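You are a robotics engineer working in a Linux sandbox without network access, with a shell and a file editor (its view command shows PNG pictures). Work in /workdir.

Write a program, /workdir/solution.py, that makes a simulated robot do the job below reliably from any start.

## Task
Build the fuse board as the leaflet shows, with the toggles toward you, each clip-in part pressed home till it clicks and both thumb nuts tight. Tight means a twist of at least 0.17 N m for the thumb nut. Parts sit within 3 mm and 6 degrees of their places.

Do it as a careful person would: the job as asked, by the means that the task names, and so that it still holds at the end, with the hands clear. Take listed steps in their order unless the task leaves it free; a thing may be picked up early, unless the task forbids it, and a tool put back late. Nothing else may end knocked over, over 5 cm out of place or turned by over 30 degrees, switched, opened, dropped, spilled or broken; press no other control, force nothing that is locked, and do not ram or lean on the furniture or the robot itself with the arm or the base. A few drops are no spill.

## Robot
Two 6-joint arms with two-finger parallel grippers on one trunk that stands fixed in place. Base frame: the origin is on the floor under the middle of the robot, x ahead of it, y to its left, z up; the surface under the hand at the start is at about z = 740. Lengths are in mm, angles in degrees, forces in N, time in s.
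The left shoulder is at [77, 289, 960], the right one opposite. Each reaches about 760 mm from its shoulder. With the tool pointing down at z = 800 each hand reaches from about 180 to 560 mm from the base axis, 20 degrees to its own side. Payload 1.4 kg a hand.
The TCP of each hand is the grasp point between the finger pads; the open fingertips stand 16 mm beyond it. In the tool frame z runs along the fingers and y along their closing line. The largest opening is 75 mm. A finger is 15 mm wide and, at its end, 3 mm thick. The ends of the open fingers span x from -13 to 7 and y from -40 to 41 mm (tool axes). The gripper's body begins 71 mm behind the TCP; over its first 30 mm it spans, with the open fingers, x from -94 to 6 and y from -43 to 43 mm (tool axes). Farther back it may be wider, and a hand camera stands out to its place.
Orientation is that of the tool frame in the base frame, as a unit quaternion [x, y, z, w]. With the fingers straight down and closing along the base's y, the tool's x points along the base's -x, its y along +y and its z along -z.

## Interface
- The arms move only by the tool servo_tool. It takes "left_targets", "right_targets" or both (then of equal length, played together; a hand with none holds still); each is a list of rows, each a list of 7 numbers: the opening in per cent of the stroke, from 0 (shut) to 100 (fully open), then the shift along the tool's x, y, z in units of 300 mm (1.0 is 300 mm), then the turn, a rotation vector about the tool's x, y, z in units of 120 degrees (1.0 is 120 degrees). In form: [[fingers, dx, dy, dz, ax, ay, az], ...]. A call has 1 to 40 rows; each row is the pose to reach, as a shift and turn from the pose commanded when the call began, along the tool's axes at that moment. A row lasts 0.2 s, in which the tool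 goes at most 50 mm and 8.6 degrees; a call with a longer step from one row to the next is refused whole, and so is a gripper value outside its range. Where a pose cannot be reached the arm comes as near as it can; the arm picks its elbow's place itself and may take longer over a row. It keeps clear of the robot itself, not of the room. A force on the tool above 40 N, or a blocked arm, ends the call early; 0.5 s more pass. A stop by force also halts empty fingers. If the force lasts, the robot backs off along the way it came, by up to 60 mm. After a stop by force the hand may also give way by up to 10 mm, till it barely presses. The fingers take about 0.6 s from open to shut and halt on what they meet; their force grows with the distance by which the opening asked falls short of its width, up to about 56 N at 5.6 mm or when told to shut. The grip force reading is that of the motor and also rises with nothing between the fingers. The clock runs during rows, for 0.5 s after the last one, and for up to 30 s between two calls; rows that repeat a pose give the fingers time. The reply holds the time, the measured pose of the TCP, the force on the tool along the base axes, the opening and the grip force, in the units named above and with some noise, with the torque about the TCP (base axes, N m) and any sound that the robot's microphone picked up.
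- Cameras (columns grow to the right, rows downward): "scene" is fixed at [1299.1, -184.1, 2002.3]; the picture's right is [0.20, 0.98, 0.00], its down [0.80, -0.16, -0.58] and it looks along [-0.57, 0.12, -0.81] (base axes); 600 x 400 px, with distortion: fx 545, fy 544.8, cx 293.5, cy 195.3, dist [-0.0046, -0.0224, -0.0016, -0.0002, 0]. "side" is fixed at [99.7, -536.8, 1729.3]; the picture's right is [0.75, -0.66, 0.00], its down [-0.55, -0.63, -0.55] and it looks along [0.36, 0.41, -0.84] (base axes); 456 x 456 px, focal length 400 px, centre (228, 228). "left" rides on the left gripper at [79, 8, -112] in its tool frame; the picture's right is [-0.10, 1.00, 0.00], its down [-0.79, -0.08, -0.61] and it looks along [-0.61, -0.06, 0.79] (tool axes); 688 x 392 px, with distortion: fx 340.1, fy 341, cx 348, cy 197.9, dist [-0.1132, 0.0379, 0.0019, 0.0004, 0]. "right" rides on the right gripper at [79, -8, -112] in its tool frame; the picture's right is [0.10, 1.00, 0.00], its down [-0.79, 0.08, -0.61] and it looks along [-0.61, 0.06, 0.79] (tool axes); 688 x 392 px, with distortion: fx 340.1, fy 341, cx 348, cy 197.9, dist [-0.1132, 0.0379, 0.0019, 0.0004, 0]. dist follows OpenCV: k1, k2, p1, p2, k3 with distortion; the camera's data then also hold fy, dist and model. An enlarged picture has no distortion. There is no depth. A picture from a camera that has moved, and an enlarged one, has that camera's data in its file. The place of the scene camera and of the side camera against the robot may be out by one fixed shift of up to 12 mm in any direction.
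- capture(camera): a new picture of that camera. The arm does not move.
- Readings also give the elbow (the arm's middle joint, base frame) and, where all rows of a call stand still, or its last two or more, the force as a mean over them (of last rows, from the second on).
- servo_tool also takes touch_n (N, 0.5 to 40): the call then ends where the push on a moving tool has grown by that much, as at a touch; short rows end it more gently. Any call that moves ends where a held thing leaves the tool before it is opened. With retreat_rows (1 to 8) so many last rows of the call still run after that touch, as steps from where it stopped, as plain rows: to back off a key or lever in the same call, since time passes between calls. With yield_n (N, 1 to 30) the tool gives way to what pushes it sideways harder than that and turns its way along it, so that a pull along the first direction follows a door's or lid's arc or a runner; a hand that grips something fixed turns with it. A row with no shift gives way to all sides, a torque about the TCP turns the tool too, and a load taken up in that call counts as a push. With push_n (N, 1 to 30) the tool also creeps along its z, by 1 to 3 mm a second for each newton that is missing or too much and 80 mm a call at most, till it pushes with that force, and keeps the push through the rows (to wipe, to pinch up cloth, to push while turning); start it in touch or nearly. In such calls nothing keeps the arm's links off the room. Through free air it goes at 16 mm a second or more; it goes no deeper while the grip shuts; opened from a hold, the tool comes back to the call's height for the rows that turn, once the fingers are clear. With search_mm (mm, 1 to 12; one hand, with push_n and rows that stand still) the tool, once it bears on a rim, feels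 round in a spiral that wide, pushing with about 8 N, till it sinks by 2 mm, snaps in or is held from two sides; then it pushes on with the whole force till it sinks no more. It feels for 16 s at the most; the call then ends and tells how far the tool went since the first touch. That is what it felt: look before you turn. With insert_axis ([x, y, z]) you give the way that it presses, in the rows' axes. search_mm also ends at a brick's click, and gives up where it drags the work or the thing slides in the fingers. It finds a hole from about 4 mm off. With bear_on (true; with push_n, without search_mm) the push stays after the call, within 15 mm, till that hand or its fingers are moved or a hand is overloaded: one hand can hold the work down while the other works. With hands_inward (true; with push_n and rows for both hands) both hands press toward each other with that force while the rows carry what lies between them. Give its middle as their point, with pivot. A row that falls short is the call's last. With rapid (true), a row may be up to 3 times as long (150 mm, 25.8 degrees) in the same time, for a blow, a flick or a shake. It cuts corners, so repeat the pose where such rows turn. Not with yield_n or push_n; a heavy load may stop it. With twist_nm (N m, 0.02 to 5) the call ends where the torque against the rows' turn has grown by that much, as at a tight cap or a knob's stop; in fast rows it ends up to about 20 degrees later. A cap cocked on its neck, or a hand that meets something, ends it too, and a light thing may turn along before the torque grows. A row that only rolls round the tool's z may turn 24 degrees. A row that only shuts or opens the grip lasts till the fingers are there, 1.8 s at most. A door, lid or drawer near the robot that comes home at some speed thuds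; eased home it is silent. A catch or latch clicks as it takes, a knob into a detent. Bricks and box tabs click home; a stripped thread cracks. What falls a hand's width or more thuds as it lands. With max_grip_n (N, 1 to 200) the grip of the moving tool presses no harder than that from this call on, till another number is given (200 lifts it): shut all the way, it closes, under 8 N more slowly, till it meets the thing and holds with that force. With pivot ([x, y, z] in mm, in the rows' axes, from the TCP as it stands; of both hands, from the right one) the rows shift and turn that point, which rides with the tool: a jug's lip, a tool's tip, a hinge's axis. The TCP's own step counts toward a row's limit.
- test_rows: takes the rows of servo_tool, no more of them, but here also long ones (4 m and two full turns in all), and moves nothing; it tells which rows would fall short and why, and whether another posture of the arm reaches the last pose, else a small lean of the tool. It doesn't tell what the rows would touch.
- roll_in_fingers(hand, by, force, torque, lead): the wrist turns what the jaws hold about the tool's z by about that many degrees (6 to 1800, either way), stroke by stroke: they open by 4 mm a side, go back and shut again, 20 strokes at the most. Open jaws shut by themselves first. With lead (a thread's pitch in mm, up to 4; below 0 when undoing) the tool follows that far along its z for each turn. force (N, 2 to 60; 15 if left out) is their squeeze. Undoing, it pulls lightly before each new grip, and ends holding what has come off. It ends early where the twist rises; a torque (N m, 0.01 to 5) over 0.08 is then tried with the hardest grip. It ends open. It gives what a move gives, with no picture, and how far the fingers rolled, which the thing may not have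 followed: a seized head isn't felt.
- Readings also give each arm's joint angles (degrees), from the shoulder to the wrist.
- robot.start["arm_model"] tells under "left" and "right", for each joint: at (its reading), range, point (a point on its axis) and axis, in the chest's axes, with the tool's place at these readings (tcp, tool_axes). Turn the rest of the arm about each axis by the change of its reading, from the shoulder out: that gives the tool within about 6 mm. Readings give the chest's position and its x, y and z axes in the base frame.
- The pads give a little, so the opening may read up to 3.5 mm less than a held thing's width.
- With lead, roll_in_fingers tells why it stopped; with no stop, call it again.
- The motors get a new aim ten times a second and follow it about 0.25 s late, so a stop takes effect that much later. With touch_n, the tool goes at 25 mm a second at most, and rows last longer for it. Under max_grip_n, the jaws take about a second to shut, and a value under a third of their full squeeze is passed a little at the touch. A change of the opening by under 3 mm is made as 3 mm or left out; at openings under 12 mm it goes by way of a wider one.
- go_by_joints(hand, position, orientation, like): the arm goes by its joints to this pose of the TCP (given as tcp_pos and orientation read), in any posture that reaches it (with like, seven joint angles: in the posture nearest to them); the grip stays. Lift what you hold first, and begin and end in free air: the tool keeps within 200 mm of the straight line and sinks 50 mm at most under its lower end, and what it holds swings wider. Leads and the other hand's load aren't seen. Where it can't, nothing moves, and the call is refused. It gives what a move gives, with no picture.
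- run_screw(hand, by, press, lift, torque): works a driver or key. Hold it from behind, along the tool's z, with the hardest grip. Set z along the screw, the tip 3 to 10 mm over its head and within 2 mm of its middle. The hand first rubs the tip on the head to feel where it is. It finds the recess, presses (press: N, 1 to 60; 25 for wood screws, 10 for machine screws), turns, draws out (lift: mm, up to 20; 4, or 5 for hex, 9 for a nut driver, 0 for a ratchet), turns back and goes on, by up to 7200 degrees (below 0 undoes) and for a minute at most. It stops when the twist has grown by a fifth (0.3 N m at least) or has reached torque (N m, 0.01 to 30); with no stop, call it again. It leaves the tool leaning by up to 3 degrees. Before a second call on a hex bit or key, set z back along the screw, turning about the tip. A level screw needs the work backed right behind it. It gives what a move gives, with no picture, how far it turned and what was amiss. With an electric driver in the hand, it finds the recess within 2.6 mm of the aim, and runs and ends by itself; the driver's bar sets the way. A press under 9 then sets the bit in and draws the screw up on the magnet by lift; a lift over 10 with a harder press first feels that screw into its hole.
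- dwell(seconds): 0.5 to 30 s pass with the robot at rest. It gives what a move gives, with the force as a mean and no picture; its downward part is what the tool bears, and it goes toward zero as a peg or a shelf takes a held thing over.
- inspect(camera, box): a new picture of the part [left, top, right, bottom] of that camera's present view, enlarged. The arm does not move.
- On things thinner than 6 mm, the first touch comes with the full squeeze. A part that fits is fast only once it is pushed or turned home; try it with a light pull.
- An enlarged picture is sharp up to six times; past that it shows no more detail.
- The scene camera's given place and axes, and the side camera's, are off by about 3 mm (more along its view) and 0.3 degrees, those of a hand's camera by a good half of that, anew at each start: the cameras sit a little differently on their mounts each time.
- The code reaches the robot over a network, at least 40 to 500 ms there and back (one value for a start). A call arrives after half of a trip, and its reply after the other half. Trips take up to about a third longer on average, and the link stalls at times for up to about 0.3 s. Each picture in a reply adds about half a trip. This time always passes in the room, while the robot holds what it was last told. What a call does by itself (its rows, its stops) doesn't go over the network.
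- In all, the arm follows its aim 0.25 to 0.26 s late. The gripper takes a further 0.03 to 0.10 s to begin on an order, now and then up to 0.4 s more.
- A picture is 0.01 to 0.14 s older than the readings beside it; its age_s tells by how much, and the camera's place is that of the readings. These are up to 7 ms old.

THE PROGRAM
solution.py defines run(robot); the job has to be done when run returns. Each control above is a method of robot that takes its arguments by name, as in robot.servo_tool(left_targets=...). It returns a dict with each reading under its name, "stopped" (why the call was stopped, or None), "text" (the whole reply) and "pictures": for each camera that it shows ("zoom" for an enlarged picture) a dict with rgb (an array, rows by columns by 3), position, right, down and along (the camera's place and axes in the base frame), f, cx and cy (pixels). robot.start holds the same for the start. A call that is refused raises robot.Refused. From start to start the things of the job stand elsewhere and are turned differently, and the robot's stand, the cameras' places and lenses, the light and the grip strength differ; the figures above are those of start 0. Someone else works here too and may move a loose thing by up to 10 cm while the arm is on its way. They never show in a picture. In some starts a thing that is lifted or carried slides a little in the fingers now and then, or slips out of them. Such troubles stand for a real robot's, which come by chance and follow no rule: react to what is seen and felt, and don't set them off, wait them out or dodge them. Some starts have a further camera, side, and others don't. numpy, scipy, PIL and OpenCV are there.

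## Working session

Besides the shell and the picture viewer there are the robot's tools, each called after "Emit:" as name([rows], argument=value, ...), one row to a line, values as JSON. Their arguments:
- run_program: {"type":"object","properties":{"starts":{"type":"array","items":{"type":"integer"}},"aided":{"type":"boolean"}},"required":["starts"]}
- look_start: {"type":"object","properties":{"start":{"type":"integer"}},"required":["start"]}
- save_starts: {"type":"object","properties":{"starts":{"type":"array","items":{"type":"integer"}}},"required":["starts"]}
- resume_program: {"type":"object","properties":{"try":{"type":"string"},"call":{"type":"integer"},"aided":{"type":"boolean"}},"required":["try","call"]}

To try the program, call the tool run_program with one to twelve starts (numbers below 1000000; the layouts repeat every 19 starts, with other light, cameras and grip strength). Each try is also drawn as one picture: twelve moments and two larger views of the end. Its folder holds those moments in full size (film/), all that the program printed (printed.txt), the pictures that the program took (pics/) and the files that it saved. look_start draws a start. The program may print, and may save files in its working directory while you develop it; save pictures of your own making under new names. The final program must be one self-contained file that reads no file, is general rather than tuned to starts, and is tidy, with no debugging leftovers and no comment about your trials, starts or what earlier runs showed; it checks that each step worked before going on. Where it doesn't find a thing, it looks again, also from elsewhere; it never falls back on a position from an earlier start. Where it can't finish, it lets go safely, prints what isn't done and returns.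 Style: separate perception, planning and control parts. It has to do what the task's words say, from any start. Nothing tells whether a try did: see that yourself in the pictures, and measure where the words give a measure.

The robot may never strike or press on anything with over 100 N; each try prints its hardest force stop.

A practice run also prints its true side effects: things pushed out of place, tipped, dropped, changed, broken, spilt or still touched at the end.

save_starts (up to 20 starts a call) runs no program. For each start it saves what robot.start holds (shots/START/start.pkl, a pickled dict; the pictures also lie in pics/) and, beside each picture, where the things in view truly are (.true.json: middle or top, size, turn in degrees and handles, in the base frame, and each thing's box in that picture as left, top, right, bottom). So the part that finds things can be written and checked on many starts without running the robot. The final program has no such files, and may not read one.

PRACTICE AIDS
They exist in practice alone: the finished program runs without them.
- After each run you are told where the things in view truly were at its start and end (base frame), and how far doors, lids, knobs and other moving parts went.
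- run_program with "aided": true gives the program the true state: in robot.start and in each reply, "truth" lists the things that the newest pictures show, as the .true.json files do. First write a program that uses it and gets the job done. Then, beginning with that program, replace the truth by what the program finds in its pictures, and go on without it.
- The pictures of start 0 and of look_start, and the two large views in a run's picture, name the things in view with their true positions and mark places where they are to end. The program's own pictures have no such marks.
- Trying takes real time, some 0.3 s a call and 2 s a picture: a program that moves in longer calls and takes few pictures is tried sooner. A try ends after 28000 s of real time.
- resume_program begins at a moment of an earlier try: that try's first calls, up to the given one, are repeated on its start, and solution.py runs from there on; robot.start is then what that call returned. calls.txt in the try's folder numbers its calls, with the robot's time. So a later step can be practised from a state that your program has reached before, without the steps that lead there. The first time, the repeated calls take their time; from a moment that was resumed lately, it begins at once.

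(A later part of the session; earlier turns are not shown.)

```bash
cd /workdir && cat src/10_geometry.py | head -0; cat src/30_vision.py src/40_calibration.py src/50_survey.py
```

```text
# ======================================================================================
# Perception: pictures, and fitting a shape's edges to them
# ======================================================================================

EDGE_CONTRAST = .1


def opponent(rgb):
    """Brightness and two colour differences."""
    return rgb @ np.array([[1 / 3, 1.2, -.6], [1 / 3, -1.2, -.6], [1 / 3, 0, 1.2]], np.float32)


class View:
    """A picture without distortion, with the pose of its camera and whatever blocks its sight."""

    def __init__(self, picture):
        rgb, self.f = picture['rgb'], picture['f']
        self.centre = np.array([picture['cx'], picture['cy']]) - .5
        self.valid = np.ones(rgb.shape[:2], np.uint8)
        self.size = np.array(rgb.shape[1::-1])
        self.margin = self.size // 24 * ('dist' in picture)
        if 'dist' in picture:
            lens = np.array([[self.f, 0, self.centre[0]], [0, picture.get('fy', self.f), self.centre[1]], [0, 0, 1]])
            self.centre = self.centre + self.margin
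            ideal = np.array([[self.f, 0, self.centre[0]], [0, self.f, self.centre[1]], [0, 0, 1]])
            size = (self.size + 2 * self.margin).tolist()
            maps = cv2.initUndistortRectifyMap(lens, np.asarray(picture['dist']), None, ideal, size, cv2.CV_32FC1)
            rgb = cv2.remap(rgb, *maps, cv2.INTER_CUBIC, borderMode=cv2.BORDER_REPLICATE)
            self.valid = cv2.remap(self.valid, *maps, cv2.INTER_NEAREST)
        self.valid = cv2.erode(self.valid, np.ones((5, 5), np.uint8), borderValue=0)
        axes = np.c_[picture['right'], picture['down'], picture['along']]
        self.raw, self.frame = rgb, pose(Rotation.from_matrix(axes).as_matrix(), picture['position'])
        self.balance = np.full(3, .01)
        self.blockers = []
        self.slopes = {}

    def project(self, points):
        local = apply(inverse(self.frame), points)
        return local[..., :2] / np.maximum(local[..., 2:], 1) * self.f + self.centre

    def rays(self, pixels):
        flat = (np.asarray(pixels) - self.centre) / self.f
        return unit(np.concatenate([flat, np.ones_like(flat[..., :1])], -1) @ self.frame[:3, :3].T)

    def on_plane(self, pixels, height):
        rays = self.rays(pixels)
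        return self.frame[:3, 3] + rays * (height - self.frame[2, 3]) / np.minimum(rays[..., 2:], -1e-3)

    def box_round(self, points, closest=4):
        """The box of the picture that shows these points, enlarged so many times at most."""
        pixels = self.project(points) - self.margin
        middle, size = (pixels.max(0) + pixels.min(0)) / 2, np.ptp(pixels, axis=0)
        half = self.size / 2 * np.clip(np.max(size / self.size), 1 / closest, 1)
        middle = np.clip(middle, half, self.size - half)
        return [round(edge) for edge in (*(middle - half), *(middle + half))]

    def covers(self, pixels):
        return self.lookup(self.valid, pixels, cv2.INTER_NEAREST) > 0

    @staticmethod
    def lookup(image, pixels, method=cv2.INTER_LINEAR):
        pixels = np.asarray(pixels, np.float32)
        count = pixels.size // 2
        grid = np.resize(pixels, (count // 512 + 1, 512, 2))
        values = cv2.remap(image, grid, None, method).reshape(-1, *image.shape[2:])
        return values[:count].reshape(pixels.shape[:-1] + image.shape[2:])

    def gradients(self, blur):
        if blur not in self.slopes:
            smooth = cv2.GaussianBlur(opponent((self.raw * self.balance).astype(np.float32)), (0, 0), blur)
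            self.slopes[blur] = [cv2.Scharr(smooth, -1, *order, scale=np.hypot(blur, 1) * 2.5 / 32) for order in ((1, 0), (0, 1))]
        return self.slopes[blur]

    def trace(self, things, pixels):
        """Distance, paint, normal and index of the nearest of some placed shapes along each pixel's ray."""
        rays = self.rays(pixels)
        best = [np.full(len(rays), np.inf), np.zeros(len(rays), int), np.zeros((len(rays), 3)), np.full(len(rays), -1)]
        for index, (shape, frame) in enumerate(things):
            eye, local = apply(inverse(frame), self.frame[:3, 3]), rays @ frame[:3, :3]
            offset = shape.middle - eye
            near = np.nonzero(offset @ offset - (local @ offset) ** 2 < shape.radius ** 2)[0]
            if len(near):
                distance, paint, normal = shape.trace(eye, local[near])
                nearer = distance < best[0][near]
                for store, values in zip(best, (distance, paint, normal, np.full(len(near), index))):
                    store[near[nearer]] = values[nearer]
        return best


class Outline:
    """Points on the edges of a placed shape that a view shows, and the contrast expected there."""

    def __init__(self, view, shape, frame, others=(), count=400, backdrop=WOOD):
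        eye = apply(inverse(frame), view.frame[:3, 3])
        tails, heads = shape.corners[shape.ends[:, 0]], shape.corners[shape.ends[:, 1]]
        facing = np.einsum('nkc,nc->nk', shape.sides, eye - tails) > 0
        sharp = np.sum(shape.sides[:, 0] * shape.sides[:, 1], 1) < .88
        spans = view.project(apply(frame, heads)) - view.project(apply(frame, tails))
        lengths = np.minimum(norm(spans), 900) * ((facing.any(1) & sharp) | (facing[:, 0] != facing[:, 1]))
        total = np.cumsum(lengths)
        marks = np.arange(.5, total[-1], max(2, total[-1] / count / 2))
        edge = np.searchsorted(total, marks)
        share = 1 - (total[edge] - marks) / lengths[edge]
        points = tails[edge] + share[:, None] * (heads - tails)[edge]
        pixels = view.project(apply(frame, points))
        normals = unit(spans[edge]) @ [[0, 1], [-1, 0]]
        things = [(shape, frame), *others, *view.blockers]
        seen = view.trace(things, np.vstack([pixels, pixels - 1.2 * normals, pixels + 1.2 * normals]))
        distance, paint, face, owner = (np.split(values, 3) for values in seen)
        depth = norm(points - eye)
        paints = [np.where(owner[k] < 0, backdrop, paint[k]) for k in (1, 2)]
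        step = np.abs(np.minimum(distance[1], 1e4) - np.minimum(distance[2], 1e4)) > 4 + 12 * depth / view.f
        crease = (np.sum(face[1] * face[2], 1) < .88) | step
        hidden = distance[0] < depth - .3
        for k in (1, 2):
            hidden |= (owner[k] > 0) & (distance[k] < depth - 6)
        keep = ~hidden & view.covers(pixels) & ((paints[0] != paints[1]) | crease)
        self.view, self.edge, self.share = view, edge[keep], share[keep]
        self.points, self.pixels, self.normals = points[keep], pixels[keep], normals[keep]
        self.contrast = opponent(PALETTE[paints[1][keep]] - PALETTE[paints[0][keep]])
        self.weights = np.where(norm(self.contrast) > 0, 1, .5)

    def motion(self, frame, pivot):
        """How far each point moves across its edge, in pixels, per unit of a twist in the pivot's frame."""
        local = apply(inverse(self.view.frame) @ frame, self.points)
        across = np.c_[self.normals, -np.sum(self.normals * local[:, :2], 1) / local[:, 2]] * self.view.f / local[:, 2:]
        across = across @ (inverse(self.view.frame) @ pivot)[:3, :3]
        return np.c_[across, np.radians(np.cross(apply(inverse(pivot) @ frame, self.points), across))]

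    def responses(self, reach, blur):
        """How well the picture shows each edge at offsets from -reach to reach steps of one blur."""
        offsets = np.arange(-reach, reach + 1) * blur
        pixels = self.pixels[:, None] + offsets[:, None] * self.normals[:, None]
        gx, gy = (self.view.lookup(image, pixels) for image in self.view.gradients(blur))
        nx, ny = self.normals[:, 0, None, None], self.normals[:, 1, None, None]
        across, along = gx * nx + gy * ny, norm(gy * nx - gx * ny)
        size = norm(across)
        agreement = np.einsum('nkc,nc->nk', across, unit(self.contrast)) / (size + 1e-6)
        agreement[norm(self.contrast) == 0] = 1
        return size * np.clip(1 - (along / (size + 1e-6)) ** 2, 0, 1) * np.clip(.5 + agreement, 0, 1)

    def candidates(self, reach, blur):
        """Offsets in pixels and strengths of the picture's edges near each point."""
        response = self.responses(reach + 1, blur)
        before, here, after = response[:, :-2], response[:, 1:-1], response[:, 2:]
        peak = (here > before) & (here >= after)
        fraction = np.where(peak, (before - after) / np.minimum(2 * (before + after - 2 * here), -1e-9), 0)
        return (np.arange(-reach, reach + 1) + fraction) * blur, peak * here ** 2 / (here ** 2 + EDGE_CONTRAST ** 2)


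@dataclass
class Fit:
    """A fitted pose, the share of its edges that the picture shows, and how firmly they hold it."""
    frame: np.ndarray
    score: float
    information: np.ndarray
    points: int


def search_step(outline, motion, spread, blur):
    """The twist, within a spread, that best lays an outline on the picture's edges."""
    reach = 14
    response = outline.responses(reach, blur) ** 2
    response = response / (response + (1.5 * EDGE_CONTRAST) ** 2) * outline.weights[:, None]
    random = np.random.default_rng(0)
    steps = random.normal(size=(3000, 6)) * spread
    for shrink in .35 * .7 ** np.arange(5):
        columns = np.clip(np.round(steps @ motion.T / blur).astype(int) + reach, 0, 2 * reach)
        best = steps[np.argsort(-response[np.arange(len(motion)), columns].sum(1))[:30]]
        steps = np.vstack([best, np.repeat(best, 25, 0) + random.normal(size=(750, 6)) * spread * shrink])
    return best[0]


def fit_pose(view, shape, frame, spread, others=(), pivot=None, count=400, backdrop=WOOD):
    """Lay a shape on a picture. The spread is the doubt about each shift and turn in the pivot's axes."""
    pivot = shift(apply(frame, shape.middle)) if pivot is None else pivot
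    spread, step = np.array(spread, float), np.zeros(6)

    def traced():
        placed = pivot @ twist(step) @ inverse(pivot) @ frame
        outline = Outline(view, shape, placed, others, count, backdrop)
        return outline, outline.motion(placed, pivot @ shift(step[:3]))

    for doubt in (spread, .3 * spread, .1 * spread):
        outline, motion = traced()
        pixels = np.sqrt(np.mean((motion * doubt) ** 2) * 6) if len(motion) > 12 else 0
        if pixels < 2.5:
            break
        step += search_step(outline, motion, doubt, int(np.clip(pixels / 4.5 + 1, 2, 8)))
    for blur, reach in ((2, 4), (1, 5), (1, 3)):
        if len(motion) <= 12:
            return Fit(frame, 0, np.zeros((6, 6)), 0)
        offsets, strengths = outline.candidates(reach, blur)
        change = np.zeros(6)
        for width in np.geomspace(reach * blur / 2.5, blur * .8, 8):
            misses = offsets - (motion @ change)[:, None]
            votes = strengths * np.exp(-.5 * (misses / width) ** 2)
            support = votes.sum(1)
            weights = outline.weights * support / (support + .15) * .3 / width ** 2
            information = (motion.T * weights) @ motion
            pull = motion.T @ (weights * (votes * misses).sum(1) / (support + 1e-9)) - (step + change) / spread ** 2
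            change += np.linalg.solve(information + np.diag(spread ** -2), pull)
        step += change
        score, points = np.average(support, weights=outline.weights), len(motion)
        if reach > 3:
            outline, motion = traced()
    return Fit(pivot @ twist(step) @ inverse(pivot) @ frame, score, information, points)


# ======================================================================================
# Perception: where the arms and their cameras truly are
# ======================================================================================

GEAR_PLAY = np.array([.18, .06, .02, .02, .15, .07])


class Calibration:
    """Joint offsets, gear play and camera mounts of both arms, and the board's pose, from views of the board."""

    ARM_SPREAD = np.r_[1.2, 1.2, 1.2, 2.5, 1.5, 3, [.06] * 6, 1.3, 1.3, 1.3, .15, .15, .15]
    SPREAD = np.r_[ARM_SPREAD, ARM_SPREAD, 8, 8, 1, .1, .1, .5]
    SIGHTING_SPREAD = np.array([.45, .45, .55, .14, .14, .08])

    def __init__(self, board):
        self.first_board = board
        self.values = np.zeros(len(self.SPREAD))
        self.sightings = []

    def part(self, side, values=None):
        """Joint offsets, gear play and camera mount of one arm."""
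        values = (self.values if values is None else values)[(0 if side > 0 else 18):]
        return values[:6], GEAR_PLAY + values[6:12], CAMERA_MOUNTS[side] @ twist(values[12:18])

    @property
    def board(self):
        return self.first_board @ twist(self.values[-6:])

    def add(self, side, motors, slack, camera, fit):
        doubt = np.diag(self.SIGHTING_SPREAD ** 2) + 4 * np.linalg.inv(fit.information + 1e-4 * np.eye(6))
        self.sightings.append((side, motors, slack, inverse(camera) @ fit.frame, np.linalg.inv(np.linalg.cholesky(doubt))))
        for _ in range(3):
            misses = self.misses(self.values)
            weights = np.repeat(1 / (1 + np.sum(misses ** 2, 1) / 30), 6) if len(self.sightings) > 6 else 1
            slopes = np.array([(self.misses(self.values + nudge) - misses).ravel() for nudge in np.diag(self.SPREAD * .01)]) * 100
            pull = (slopes * weights) @ misses.ravel() + self.values / self.SPREAD
            self.values -= np.linalg.solve((slopes * weights) @ slopes.T + np.eye(len(pull)), pull) * self.SPREAD

    def misses(self, values):
        board, result = inverse(self.first_board @ twist(values[-6:])), []
        for side in {sighting[0] for sighting in self.sightings}:
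            _, motors, slack, seen, scale = map(np.array, zip(*(s for s in self.sightings if s[0] == side)))
            offsets, play, mount = self.part(side, values)
            miss = untwist(board @ tool_pose(side, motors + offsets - play * slack) @ mount @ seen)
            result.append((scale @ miss[..., None])[..., 0])
        return np.vstack(result)


# ======================================================================================
# Perception: finding things by their colours in many pictures at once
# ======================================================================================

LEVELS = 40
UNSEEN = LEVELS ** 3


def colour_features(rgb):
    """Brightness, redness and blueness of balanced colours."""
    logs = np.log(rgb + .06)
    return np.stack([logs.mean(-1), logs[..., 0] - logs[..., 1], logs[..., 2] - logs[..., 1]], -1)


PAINT_MEANS = colour_features(PALETTE)
PAINT_SPREADS = np.array([(.3, .06, .08)] * 14)
PAINT_SPREADS[8:] = PAINT_SPREADS[BRASS] = (.4, .22, .25)


@functools.cache
def agreements():
    """For each paint and each quantised colour, how well they agree compared with the best paint."""
    colours = colour_features(((np.indices((LEVELS,) * 3).reshape(3, -1).T + .5) / 24) ** 2)
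    misses = np.array([np.sum(((colours - mean) / spread) ** 2, 1) for mean, spread in zip(PAINT_MEANS, PAINT_SPREADS)])
    likelihoods = (1 + misses / 6) ** -4.5 / np.prod(PAINT_SPREADS, 1)[:, None] ** .5
    likelihoods[WOOD] *= 3
    return np.c_[np.sqrt(likelihoods / likelihoods.max(0)), np.zeros(len(misses))].astype(np.float32)


def wood_balance(view, points):
    """The gains that give the table top, which fills most of the picture at these points, its usual colour."""
    pixels = view.project(points)
    colours = view.lookup(view.raw, pixels[view.covers(pixels)]).astype(float) + 1
    warmth = colours[:, 0] / colours[:, 2]
    return PALETTE[WOOD] / np.median(colours[warmth >= np.median(warmth)], 0)


class Swatch:
    """A view's quantised colours, without the places that known things cover."""

    def __init__(self, view, known=()):
        levels = np.minimum(np.sqrt(cv2.GaussianBlur(view.raw, (0, 0), .7) * view.balance.astype(np.float32)) * 24, LEVELS - 1)
        self.view, self.codes = view, levels.astype(np.uint16) @ np.array([LEVELS ** 2, LEVELS, 1], np.uint16)
        self.codes[view.valid == 0] = UNSEEN
        self.hide([*view.blockers, *known])

    def hide(self, things):
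        for shape, frame in things:
            for solid in shape.solids:
                corners = apply(frame, solid.corners)
                if apply(inverse(self.view.frame), corners)[:, 2].min() > 15:
                    outline = cv2.convexHull(np.round(self.view.project(corners)).astype(np.int32))
                    cv2.fillConvexPoly(self.codes, outline, UNSEEN)

    def at(self, points):
        pixels = np.clip(self.view.project(points) + .5, 0, np.array(self.codes.shape[::-1]) - 1).astype(int)
        return self.codes[pixels[..., 1], pixels[..., 0]]


class Template:
    """Painted points on a kind of part as it lies, and on the table round it."""

    def __init__(self, kind, rest):
        self.kind, self.rest = kind, rest
        random, shape = np.random.default_rng(0), kind.shape
        hits = []
        for yaw in range(0, 360, 45):
            eye = apply(inverse(rest), rot_z(yaw) @ [700, 0, 900])
            rays = unit(random.uniform(shape.low, shape.high, (1200, 3)) - eye)
            distance, paint, normal = shape.trace(eye, rays)
            hit = np.isfinite(distance)
            hits.append(np.c_[apply(rest, eye + distance[hit, None] * rays[hit]), normal[hit] @ rest[:3, :3].T, paint[hit]])
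        hits = random.permutation(np.vstack(hits))
        self.paints = [paint for paint in np.unique(hits[:, 6]).astype(int) if paint == kind.key or np.mean(hits[:, 6] == paint) > .12]
        groups = [hits[hits[:, 6] == paint][:24 if paint == kind.key and len(self.paints) > 1 else 48] for paint in self.paints]
        self.anchor = hits[(hits[:, 6] == kind.key), :3].mean(0)
        self.blur = np.clip(hits[hits[:, 6] == kind.key, :2].std(0).min(), 4, 40)
        corners = apply(rest, shape.corners)
        outline = cv2.convexHull(corners[:, :2].astype(np.float32))[:, 0]
        rim = np.vstack([np.linspace(a, b, int(norm(b - a)) + 1) for a, b in zip(outline, np.roll(outline, -1, 0))])
        rim = rim[np.linspace(0, len(rim) - 1, 41).astype(int)]
        outward = np.c_[unit(np.diff(rim, axis=0))[:, ::-1] * [1, -1], np.zeros(40)]
        gap = 6 + shape.radius / 15
        groups.append(np.c_[np.c_[rim[:-1], np.zeros(40)] + gap * outward, unit(outward * corners[:, 2].max() + gap * Z), np.full(40, WOOD)])
        self.points, self.normals, paints = np.split(np.vstack(groups), (3, 6), 1)
        self.point_paints = paints[:, 0].astype(int)
        self.groups = np.repeat(np.eye(len(groups)), [len(group) for group in groups], 0)

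    def scores(self, swatches, places):
        """How well each place (x, y and yaw) suits the pictures, from zero to one."""
        frames = table_poses(places)
        points, normals = apply(frames, self.points), self.normals @ np.swapaxes(frames[:, :3, :3], 1, 2)
        agreed, seen = np.zeros((2, *points.shape[:2]))
        for swatch in swatches:
            near = np.nonzero(swatch.view.covers(swatch.view.project(frames[:, :3, 3])) | (self.kind.shape.radius > 80))[0]
            codes = swatch.at(points[near])
            sight = unit(swatch.view.frame[:3, 3] - frames[near, :3, 3])
            weights = np.maximum(np.einsum('hnc,hc->hn', normals[near], sight), 0) * (codes != UNSEEN)
            agreed[near] += weights * agreements()[self.point_paints, codes]
            seen[near] += weights
        shares = (agreed @ self.groups + .3) / (seen @ self.groups + 1.5)
        return np.exp(np.log(shares).mean(1))

    def seeds(self, swatches, area, count):
        """The spots of an area where the part's telling paint shows most at its height."""
        step = self.blur / 1.5
        grid = np.stack(np.meshgrid(*(np.arange(low, high, step) for low, high in area), TABLE + self.anchor[2], indexing='ij'), -1)[:, :, 0]
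        codes = np.array([swatch.at(grid) for swatch in swatches])
        share = agreements()[self.kind.key, codes].sum(0) / ((codes != UNSEEN).sum(0) + .5 + len(swatches) / 20)
        share = cv2.GaussianBlur(share, (0, 0), 1.2)
        peaks = share == cv2.dilate(share, np.ones((5, 5)))
        return grid[peaks][np.argsort(-share[peaks])[:count], :2]

    def search(self, swatches, area):
        """The best places for the part in an area, with their scores."""
        yaws = np.arange(0, 360 / len(self.kind.twins), 15)
        seeds = self.seeds(swatches, area, 16)
        offsets = (rot_z(yaws) @ self.anchor)[:, :2]
        places = np.dstack([seeds[:, None] - offsets, np.tile(yaws, (len(seeds), 1))])
        scores = self.scores(swatches, places.reshape(-1, 3)).reshape(places.shape[:2])
        turns = np.argsort(-scores, 1)[:, :2]
        best = np.argsort(-scores.max(1))[:4, None]
        places = places[best, turns[best[:, 0]]].reshape(-1, 3)
        random = np.random.default_rng(0)
        spread = np.array([3 + self.kind.shape.radius / 8] * 2 + [10])
        for shrink in .7 ** np.arange(6):
            trials = places[:, None] + random.normal(size=(len(places), 24, 3)) * spread * shrink * (np.arange(24) > 0)[:, None]
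            scores = self.scores(swatches, trials.reshape(-1, 3)).reshape(trials.shape[:2])
            places = trials[np.arange(len(places)), scores.argmax(1)]
        return list(zip(scores.max(1), table_poses(places) @ self.rest))


def table_poses(places):
    return pose(rot_z(places[:, 2]), np.c_[places[:, :2], np.full(len(places), TABLE)])


@functools.cache
def templates_of(kind):
    return [Template(kind, rest) for rest in kind.rests]


def find_board(view):
    """The best fit of the board anywhere in front of the robot."""
    fits = [fit_pose(view, BOARD, pose(rot_z(-90), (x, y, TABLE)), (18, 18, 1, .1, .1, 4), count=200)
            for x in range(440, 570, 40) for y in range(-180, 181, 45)]
    best = max(fits, key=lambda fit: fit.score)
    return fit_pose(view, BOARD, best.frame, (4, 4, 4, .5, .5, 1))
```

```bash
cd /workdir && cat src/60_planning.py
```

```text
# ======================================================================================
# Planning: room, routes and viewpoints
# ======================================================================================

FINGER_GAP = 6          # between each open finger and the part
ROUTE_ROOM = 22


def gaps(points, obstacles, limit):
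    """How far points are from some placed shapes, up to a limit."""
    flat = points.reshape(-1, 3)
    result = np.full(len(flat), float(limit))
    low, high = flat.min(0, initial=1e4), flat.max(0, initial=-1e4)
    for shape, frame in obstacles:
        corners = apply(frame, shape.corners)
        start, end = corners.min(0) - limit, corners.max(0) + limit
        if np.all(start < high) and np.all(end > low):
            near = np.nonzero(flat[:, 2] < end[2])[0]
            for axis in (1, 0):
                near = near[(flat[near, axis] > start[axis]) & (flat[near, axis] < end[axis])]
            result[near] = np.minimum(result[near], shape.gaps(apply(inverse(frame), flat[near]), limit))
    return result.reshape(points.shape[:-1])


def clearances(arm, postures, openings, obstacles, limit, load=None):
    """The room round an arm in each of some postures, with each of its openings and any points that it carries."""
    result = np.zeros(len(postures))
    openings = np.broadcast_to(openings, (len(postures), np.shape(openings)[-1]))
    for start in range(0, len(postures), 100):
        chunk = slice(start, start + 100)
        frames = arm_frames(arm.side, postures[chunk])
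        points = [hand_points(frames[:, 6], column) for column in openings[chunk].T]
        room = [HAND_ROOM] * len(points) + [np.full(len(skin), 8) for _, skin in LINK_POINTS]
        points += [apply(frames[:, index], skin) for index, skin in LINK_POINTS]
        if load is not None:
            points, room = points + [apply(frames[:, 6], load)], room + [np.zeros(len(load))]
        points = np.concatenate(points, 1)
        result[chunk] = (np.minimum(gaps(points, obstacles, limit + 8), points[..., 2] - TABLE) - np.concatenate(room)).min(1)
    return np.minimum(result, limit)


def posture_costs(arm, postures):
    """Postures near a joint's limit cost more, those beyond it without end."""
    margins = joint_margins(postures, arm.limits)
    return np.where(margins.min(-1) > 2.5, np.sum(np.clip(1 - margins / 14, 0, 1) ** 2, -1) * 2, np.inf)


def plan_route(arm, start, goal, opening, obstacles, load=None):
    """Postures that lead from one posture to another with room to spare."""
    def room_along(path):
        dense = np.vstack([np.linspace(a, b, int(np.abs(b - a).max() / 3) + 2) for a, b in zip(path, path[1:])])
        away = [np.abs(dense - end).max(1) for end in (start, goal)]
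        needed = np.minimum(ROUTE_ROOM, np.minimum(*(room - 3 + .7 * far for room, far in zip(ends, away))))
        return np.min(clearances(arm, dense, [opening], obstacles, ROUTE_ROOM, load) - needed)

    def raised(posture, height):
        return solve_joints(arm.side, shift(height * Z) @ tool_pose(arm.side, posture))

    ends = clearances(arm, np.array([start, goal]), [opening], obstacles, ROUTE_ROOM, load)
    paths = [[]] + [[raised(start, height), raised(goal, height)] for height in (30, 70, 120)]
    paths += [[start + lift, goal + lift] for lift in np.outer((8, 16, 28), [0, -1, .3, .3, 0, 0])]
    random = np.random.default_rng(0)
    for spread in np.linspace(8, 35, 60):
        detour = random.normal(size=6) * spread - [0, spread, 0, 0, 0, 0]
        paths.append([start + share * (goal - start) + detour for share in random.uniform((0, .6), (.4, 1))])
    best, most = None, -12
    for path in paths:
        if all(joint_margins(via, arm.limits).min() > 1 for via in path):
            room = room_along([start, *path, goal])
            if room > most:
                best, most = path, room
            if room >= 0:
                break
    if best is None:
        raise Trouble(f'the {arm.name} arm finds no free way')
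    return [*best, goal]


def plan_viewpoint(arm, target, distance, obstacles, avoid=(), load=None):
    """A posture from which the hand's camera has a free sight of a point, from a side not yet used."""
    toward = heading(target[:2] - (60, 300 * arm.side))
    yaws, leans, stretches = (grid.ravel() for grid in np.meshgrid(np.arange(-100, 101, 20), np.arange(-24, 49, 12), (1, 1.2, 1.5, 1.9, 2.4)))
    turns = pointing_down(toward + yaws, leans)
    eye, sight = CAMERA_MOUNTS[arm.side][:3, 3], rot_y(-22) @ Z
    tools = pose(turns, target - (turns @ (eye + np.outer(distance * stretches, sight))[..., None])[..., 0])
    postures = solve_joints(arm.side, tools)
    costs = posture_costs(arm, postures) + 3 * (stretches - 1) + (leans / 30) ** 2 + norm(postures - arm.joints) / 80
    eyes = tools[:, :3, 3] + turns @ eye
    for used in avoid:
        costs += 6 * np.clip(1 - angle_between(eyes - target, used - target) / 45, 0, 1)
    best = np.isfinite(costs)
    room = clearances(arm, postures[best], [arm.opening], obstacles, 30, load)
    lines = target + np.linspace(.1, 1, 30)[:, None, None] * (eyes[best] - target)
    hidden = gaps(lines, obstacles, 5).min(0) < 4
    costs = costs[best] + 4 * hidden + np.where(room > 18, (30 - room) / 12, np.inf)
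    if not np.isfinite(costs).any():
        raise Trouble(f'the {arm.name} camera has no viewpoint')
    return postures[best][costs.argmin()]


# ======================================================================================
# Planning: grips, and how a part gets to its seat
# ======================================================================================

PAD = np.array([(x, 0, z) for z in range(-3, 16, 2) for x in range(5, -24, -2) if x > -6.5 - (16 - z) * .84])


@dataclass
class Grips:
    """Tool poses in a part's frame, the widths that they hold and what speaks against each."""
    tools: np.ndarray
    widths: np.ndarray
    costs: np.ndarray

    def __getitem__(self, index):
        return Grips(self.tools[index], self.widths[index], self.costs[index])


@functools.cache
def grips_of(kind):
    turns = (rot_y(np.arange(0, 360, 7.5))[:, None] @ rot_z([0, 180])).reshape(-1, 3, 3)
    fingers = np.vstack([solid.skin(12) for solid in finger_solids(1, 0)])
    found = []
    for faces in kind.faces:
        half = np.array(faces.half)
        spots = [np.linspace(-extent, extent, min(7, int(extent / 2.2) * 2 + 1)) * (extent > 3) for extent in half + [0, 1]]
        tools = pose(turns[:, None], [(u, 0, v) for u in spots[0] for v in spots[1]]).reshape(-1, 4, 4) @ shift(1, 0, -9)
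        pads = apply(tools, PAD)[..., ::2]
        touching = np.prod(np.clip((half - np.abs(pads)) / 3, 0, 1), -1)
        areas = 4 * touching.sum(1) * max(1, 8 / half[0])
        axes = pose(np.c_[faces.along, faces.across, np.cross(faces.along, faces.across)], faces.centre)
        middles = np.einsum('nk,nkc->nc', touching, pads) / (touching.sum(1)[:, None] + 1e-9)
        levers = np.abs(middles - apply(inverse(axes), kind.shape.middle)[::2]) / np.maximum(half, 12)
        keep = areas > 24
        tools, costs = axes @ tools[keep], 60 / areas[keep] + levers[keep] ** 2 @ [1, .2]
        points = np.vstack([(fingers + [0, faces.width / 2 + 3, 0]) * [1, s, 1] for s in (1, -1)] + [HAND_POINTS[HAND_SIDES == 0]])
        room = np.concatenate([kind.hull.gaps(apply(chunk, points).reshape(-1, 3), 4).reshape(len(chunk), -1).min(1)
                               for chunk in np.array_split(tools, 8)])
        found.append((tools[room > 2], np.full(np.sum(room > 2), faces.width), costs[room > 2]))
    return Grips(*map(np.concatenate, zip(*found)))


def reaching_costs(arm, tools):
    """The postures for some grips from above with level fingers, and what each costs before obstacles are counted."""
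    level = (np.abs(tools[..., 2, 1]) < .08) & (tools[..., 2, 2] < -.25)
    postures = np.full(level.shape + (6,), np.nan)
    postures[level] = solve_joints(arm.side, tools[level])
    lowest = (tools[..., 2, :3] @ hand_shape(STROKE).corners[-8:].T).min(-1) + tools[..., 2, 3]
    costs = posture_costs(arm, postures) + 1.5 * (1 + tools[..., 2, 2]) + (postures[..., 4] / 90 - 1) ** 2
    return postures, np.where(level & (lowest > TABLE + 8) & np.isfinite(costs), costs, np.inf)


def holding_costs(arm, grips, frames, obstacles):
    """What each grip costs an arm with the part at each of some poses."""
    postures, costs = reaching_costs(arm, frames[:, None] @ grips.tools)
    able = np.isfinite(costs + grips.costs)
    widths = np.broadcast_to(grips.widths, able.shape)[able]
    room = clearances(arm, postures[able], np.add.outer(widths, [-3, 2 * FINGER_GAP]), obstacles, 6)
    costs[able] += np.where(room > .8, 2 * (1 - room / 6) ** 2, np.inf)
    return costs + grips.costs


@dataclass
class Move:
    """Take a part with one arm and grip, then seat it, set it down, or hand it to the other arm's grip."""
    cost: float
    action: str
    arm: object
    grip: Grips
    start: np.ndarray
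    goal: np.ndarray
    second_grip: Grips = None


class Options:
    """The grips with which one arm can hold a part at a pose, each with the best of the part's equal turns."""

    def __init__(self, arm, grips, frames, costs):
        self.arm, self.index = arm, np.nonzero(np.isfinite(costs.min(0)))[0]
        self.grips = Grips(grips.tools, grips.widths, costs.min(0))[self.index]
        self.frames = frames[costs.argmin(0)][self.index]

    @classmethod
    def at(cls, arm, kind, grips, frame, obstacles):
        return cls(arm, grips, frame @ kind.twins, holding_costs(arm, grips, frame @ kind.twins, obstacles))


def plan_direct(kind, taking, seat, obstacles):
    grips = taking.grips
    costs = holding_costs(taking.arm, grips, seat @ kind.twins, obstacles)
    if np.isfinite(costs).any():
        twin, best = np.unravel_index(costs.argmin(), costs.shape)
        return Move(costs[twin, best], 'seat', taking.arm, grips[best], taking.frames[best], seat @ kind.twins[twin])


def plan_station(kind, taking, seating, stations, obstacles):
    """Set the part down where a grip that can seat it is to be had."""
    legs, bound = (taking, seating), np.zeros(len(stations))
    for leg in legs:
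        some = leg.grips[np.argsort(leg.grips.costs)[::len(leg.grips.costs) // 150 + 1]]
        bound += (reaching_costs(leg.arm, stations[:, None] @ some.tools)[1] + some.costs).min(1)
    moves = []
    for station in stations[np.argsort(bound)[:min(24, np.isfinite(bound).sum())]]:
        down, up = (holding_costs(leg.arm, leg.grips, station[None], obstacles)[0] for leg in legs)
        best = down.argmin()
        if np.isfinite(down[best] + up.min()):
            moves.append(Move(down[best] + up.min() + 1, 'set down', taking.arm, taking.grips[best], taking.frames[best], station))
        if len(moves) == 4:
            break
    return min(moves, key=lambda move: move.cost, default=None)


HANDOVER_POSES = pose(Rotation.random(1200, random_state=0).as_matrix()[:, None],
                      [(340, 0, 940), (410, 0, 940), (380, 80, 960), (380, -80, 960)]).reshape(-1, 4, 4)


def hands_room(first, second):
    """The room between two hands on one part while either opens and draws back."""
    room = np.inf
    for still, moving in ((first, second), (second, first)):
        points = np.vstack([hand_points(inverse(still.tools) @ moving.tools @ shift(0, 0, -back), moving.widths + gap)
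                            for back, gap in ((0, 0), (0, 2 * FINGER_GAP), (25, 2 * FINGER_GAP))])
        room = min(room, np.min(hand_shape(round(still.widths)).gaps(points, 20) - np.tile(HAND_ROOM, 3)))
    return room


def plan_handover(kind, taking, seating, obstacles):
    """Pass the part through the air to a grip of the other arm that can seat it."""
    def marks(grips):
        return apply(grips.tools, [(0, 0, 12), (-12, 0, -5), (-30, 0, -30), (-50, 0, -90), (84, 0, -118)]).swapaxes(0, 1)

    apart = np.array([norm(a[:, None] - b) for a, b in zip(marks(taking.grips), marks(seating.grips))])
    crowding = np.clip(1 - apart / np.array([28, 45, 90, 180, 110])[:, None, None], 0, 1)
    totals = taking.grips.costs[:, None] + seating.grips.costs + 12 * np.sum(crowding ** 2, 0)
    totals += np.random.default_rng(0).uniform(0, .6, totals.shape)
    moves = []
    for pair in np.argsort(totals, axis=None)[:400]:
        given, taken = np.unravel_index(pair, totals.shape)
        holds = ((taking.arm, taking.grips[given]), (seating.arm, seating.grips[taken]))
        room = hands_room(holds[0][1], holds[1][1])
        if room < 5:
            continue
        frames = HANDOVER_POSES @ shift(-kind.shape.middle)
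        postures = [solve_joints(arm.side, frames @ grip.tools) for arm, grip in holds]
        costs = sum(posture_costs(arm, joints) + norm((joints - arm.home) / [90, 90, 90, 150, 90, 150]) ** 2 / 2
                    for (arm, _), joints in zip(holds, postures))
        for best in np.argsort(costs)[:min(5, np.isfinite(costs).sum())]:
            links = [arm_links(arm.side, joints[best]) for (arm, _), joints in zip(holds, postures)]
            if all(clearances(arm, joints[best][None], [STROKE], obstacles + other, 25)[0] >= 25
                   for (arm, _), joints, other in zip(holds, postures, links[::-1])):
                cost = holds[0][1].costs + holds[1][1].costs + costs[best] + 8 / room + 1.5
                moves.append(Move(cost, 'hand over', taking.arm, holds[0][1], taking.frames[given], frames[best], holds[1][1]))
                break
        if len(moves) == 12:
            break
    return min(moves, key=lambda move: move.cost, default=None)


def free_stations(kind, region, obstacles):
    """Poses in which a part can lie by itself on the table, within an outline that is known to be table."""
    spots = np.array([(x, y, TABLE) for x in range(240, 620, 35) for y in range(-490, 491, 35)
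                      if cv2.pointPolygonTest(region, (x, y), True) > kind.shape.radius / 3], float)
    room = gaps(spots + 5 * Z, obstacles, 120)
    chosen = []
    for spot in spots[np.argsort(-room)][:np.sum(room > kind.shape.radius * .6 + 12)]:
        if all(norm(spot - other) > 65 for other in chosen):
            chosen.append(spot)
    yaws = range(0, 360, 15) if len(kind.twins) < 3 else range(0, 360, 30)
    stations = np.array([pose(rot_z(yaw), spot) @ rest for spot in chosen[:16] for yaw in yaws for rest in kind.rests]).reshape(-1, 4, 4)
    return stations[gaps(apply(stations, kind.skin), obstacles, 20).min(1, initial=20) > 15]


def plan_move(kind, takings, arms, seat, region, obstacles):
    """The cheapest next move toward a seat, or none."""
    takings = [taking for taking in takings if len(taking.frames)]
    moves = [plan_direct(kind, taking, seat, obstacles) for taking in takings]
    if takings and not any(move and move.cost < 6 for move in moves):
        seatings = [Options.at(arm, kind, grips_of(kind), seat, obstacles) for arm in arms]
        stations = free_stations(kind, region, obstacles)
        for taking, seating in itertools.product(takings, (seating for seating in seatings if len(seating.frames))):
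            moves.append(plan_station(kind, taking, seating, stations, obstacles))
            if taking.arm is not seating.arm and kind.shape.radius > 35:
                moves.append(plan_handover(kind, taking, seating, obstacles))
    return min(filter(None, moves), key=lambda move: move.cost, default=None)
```

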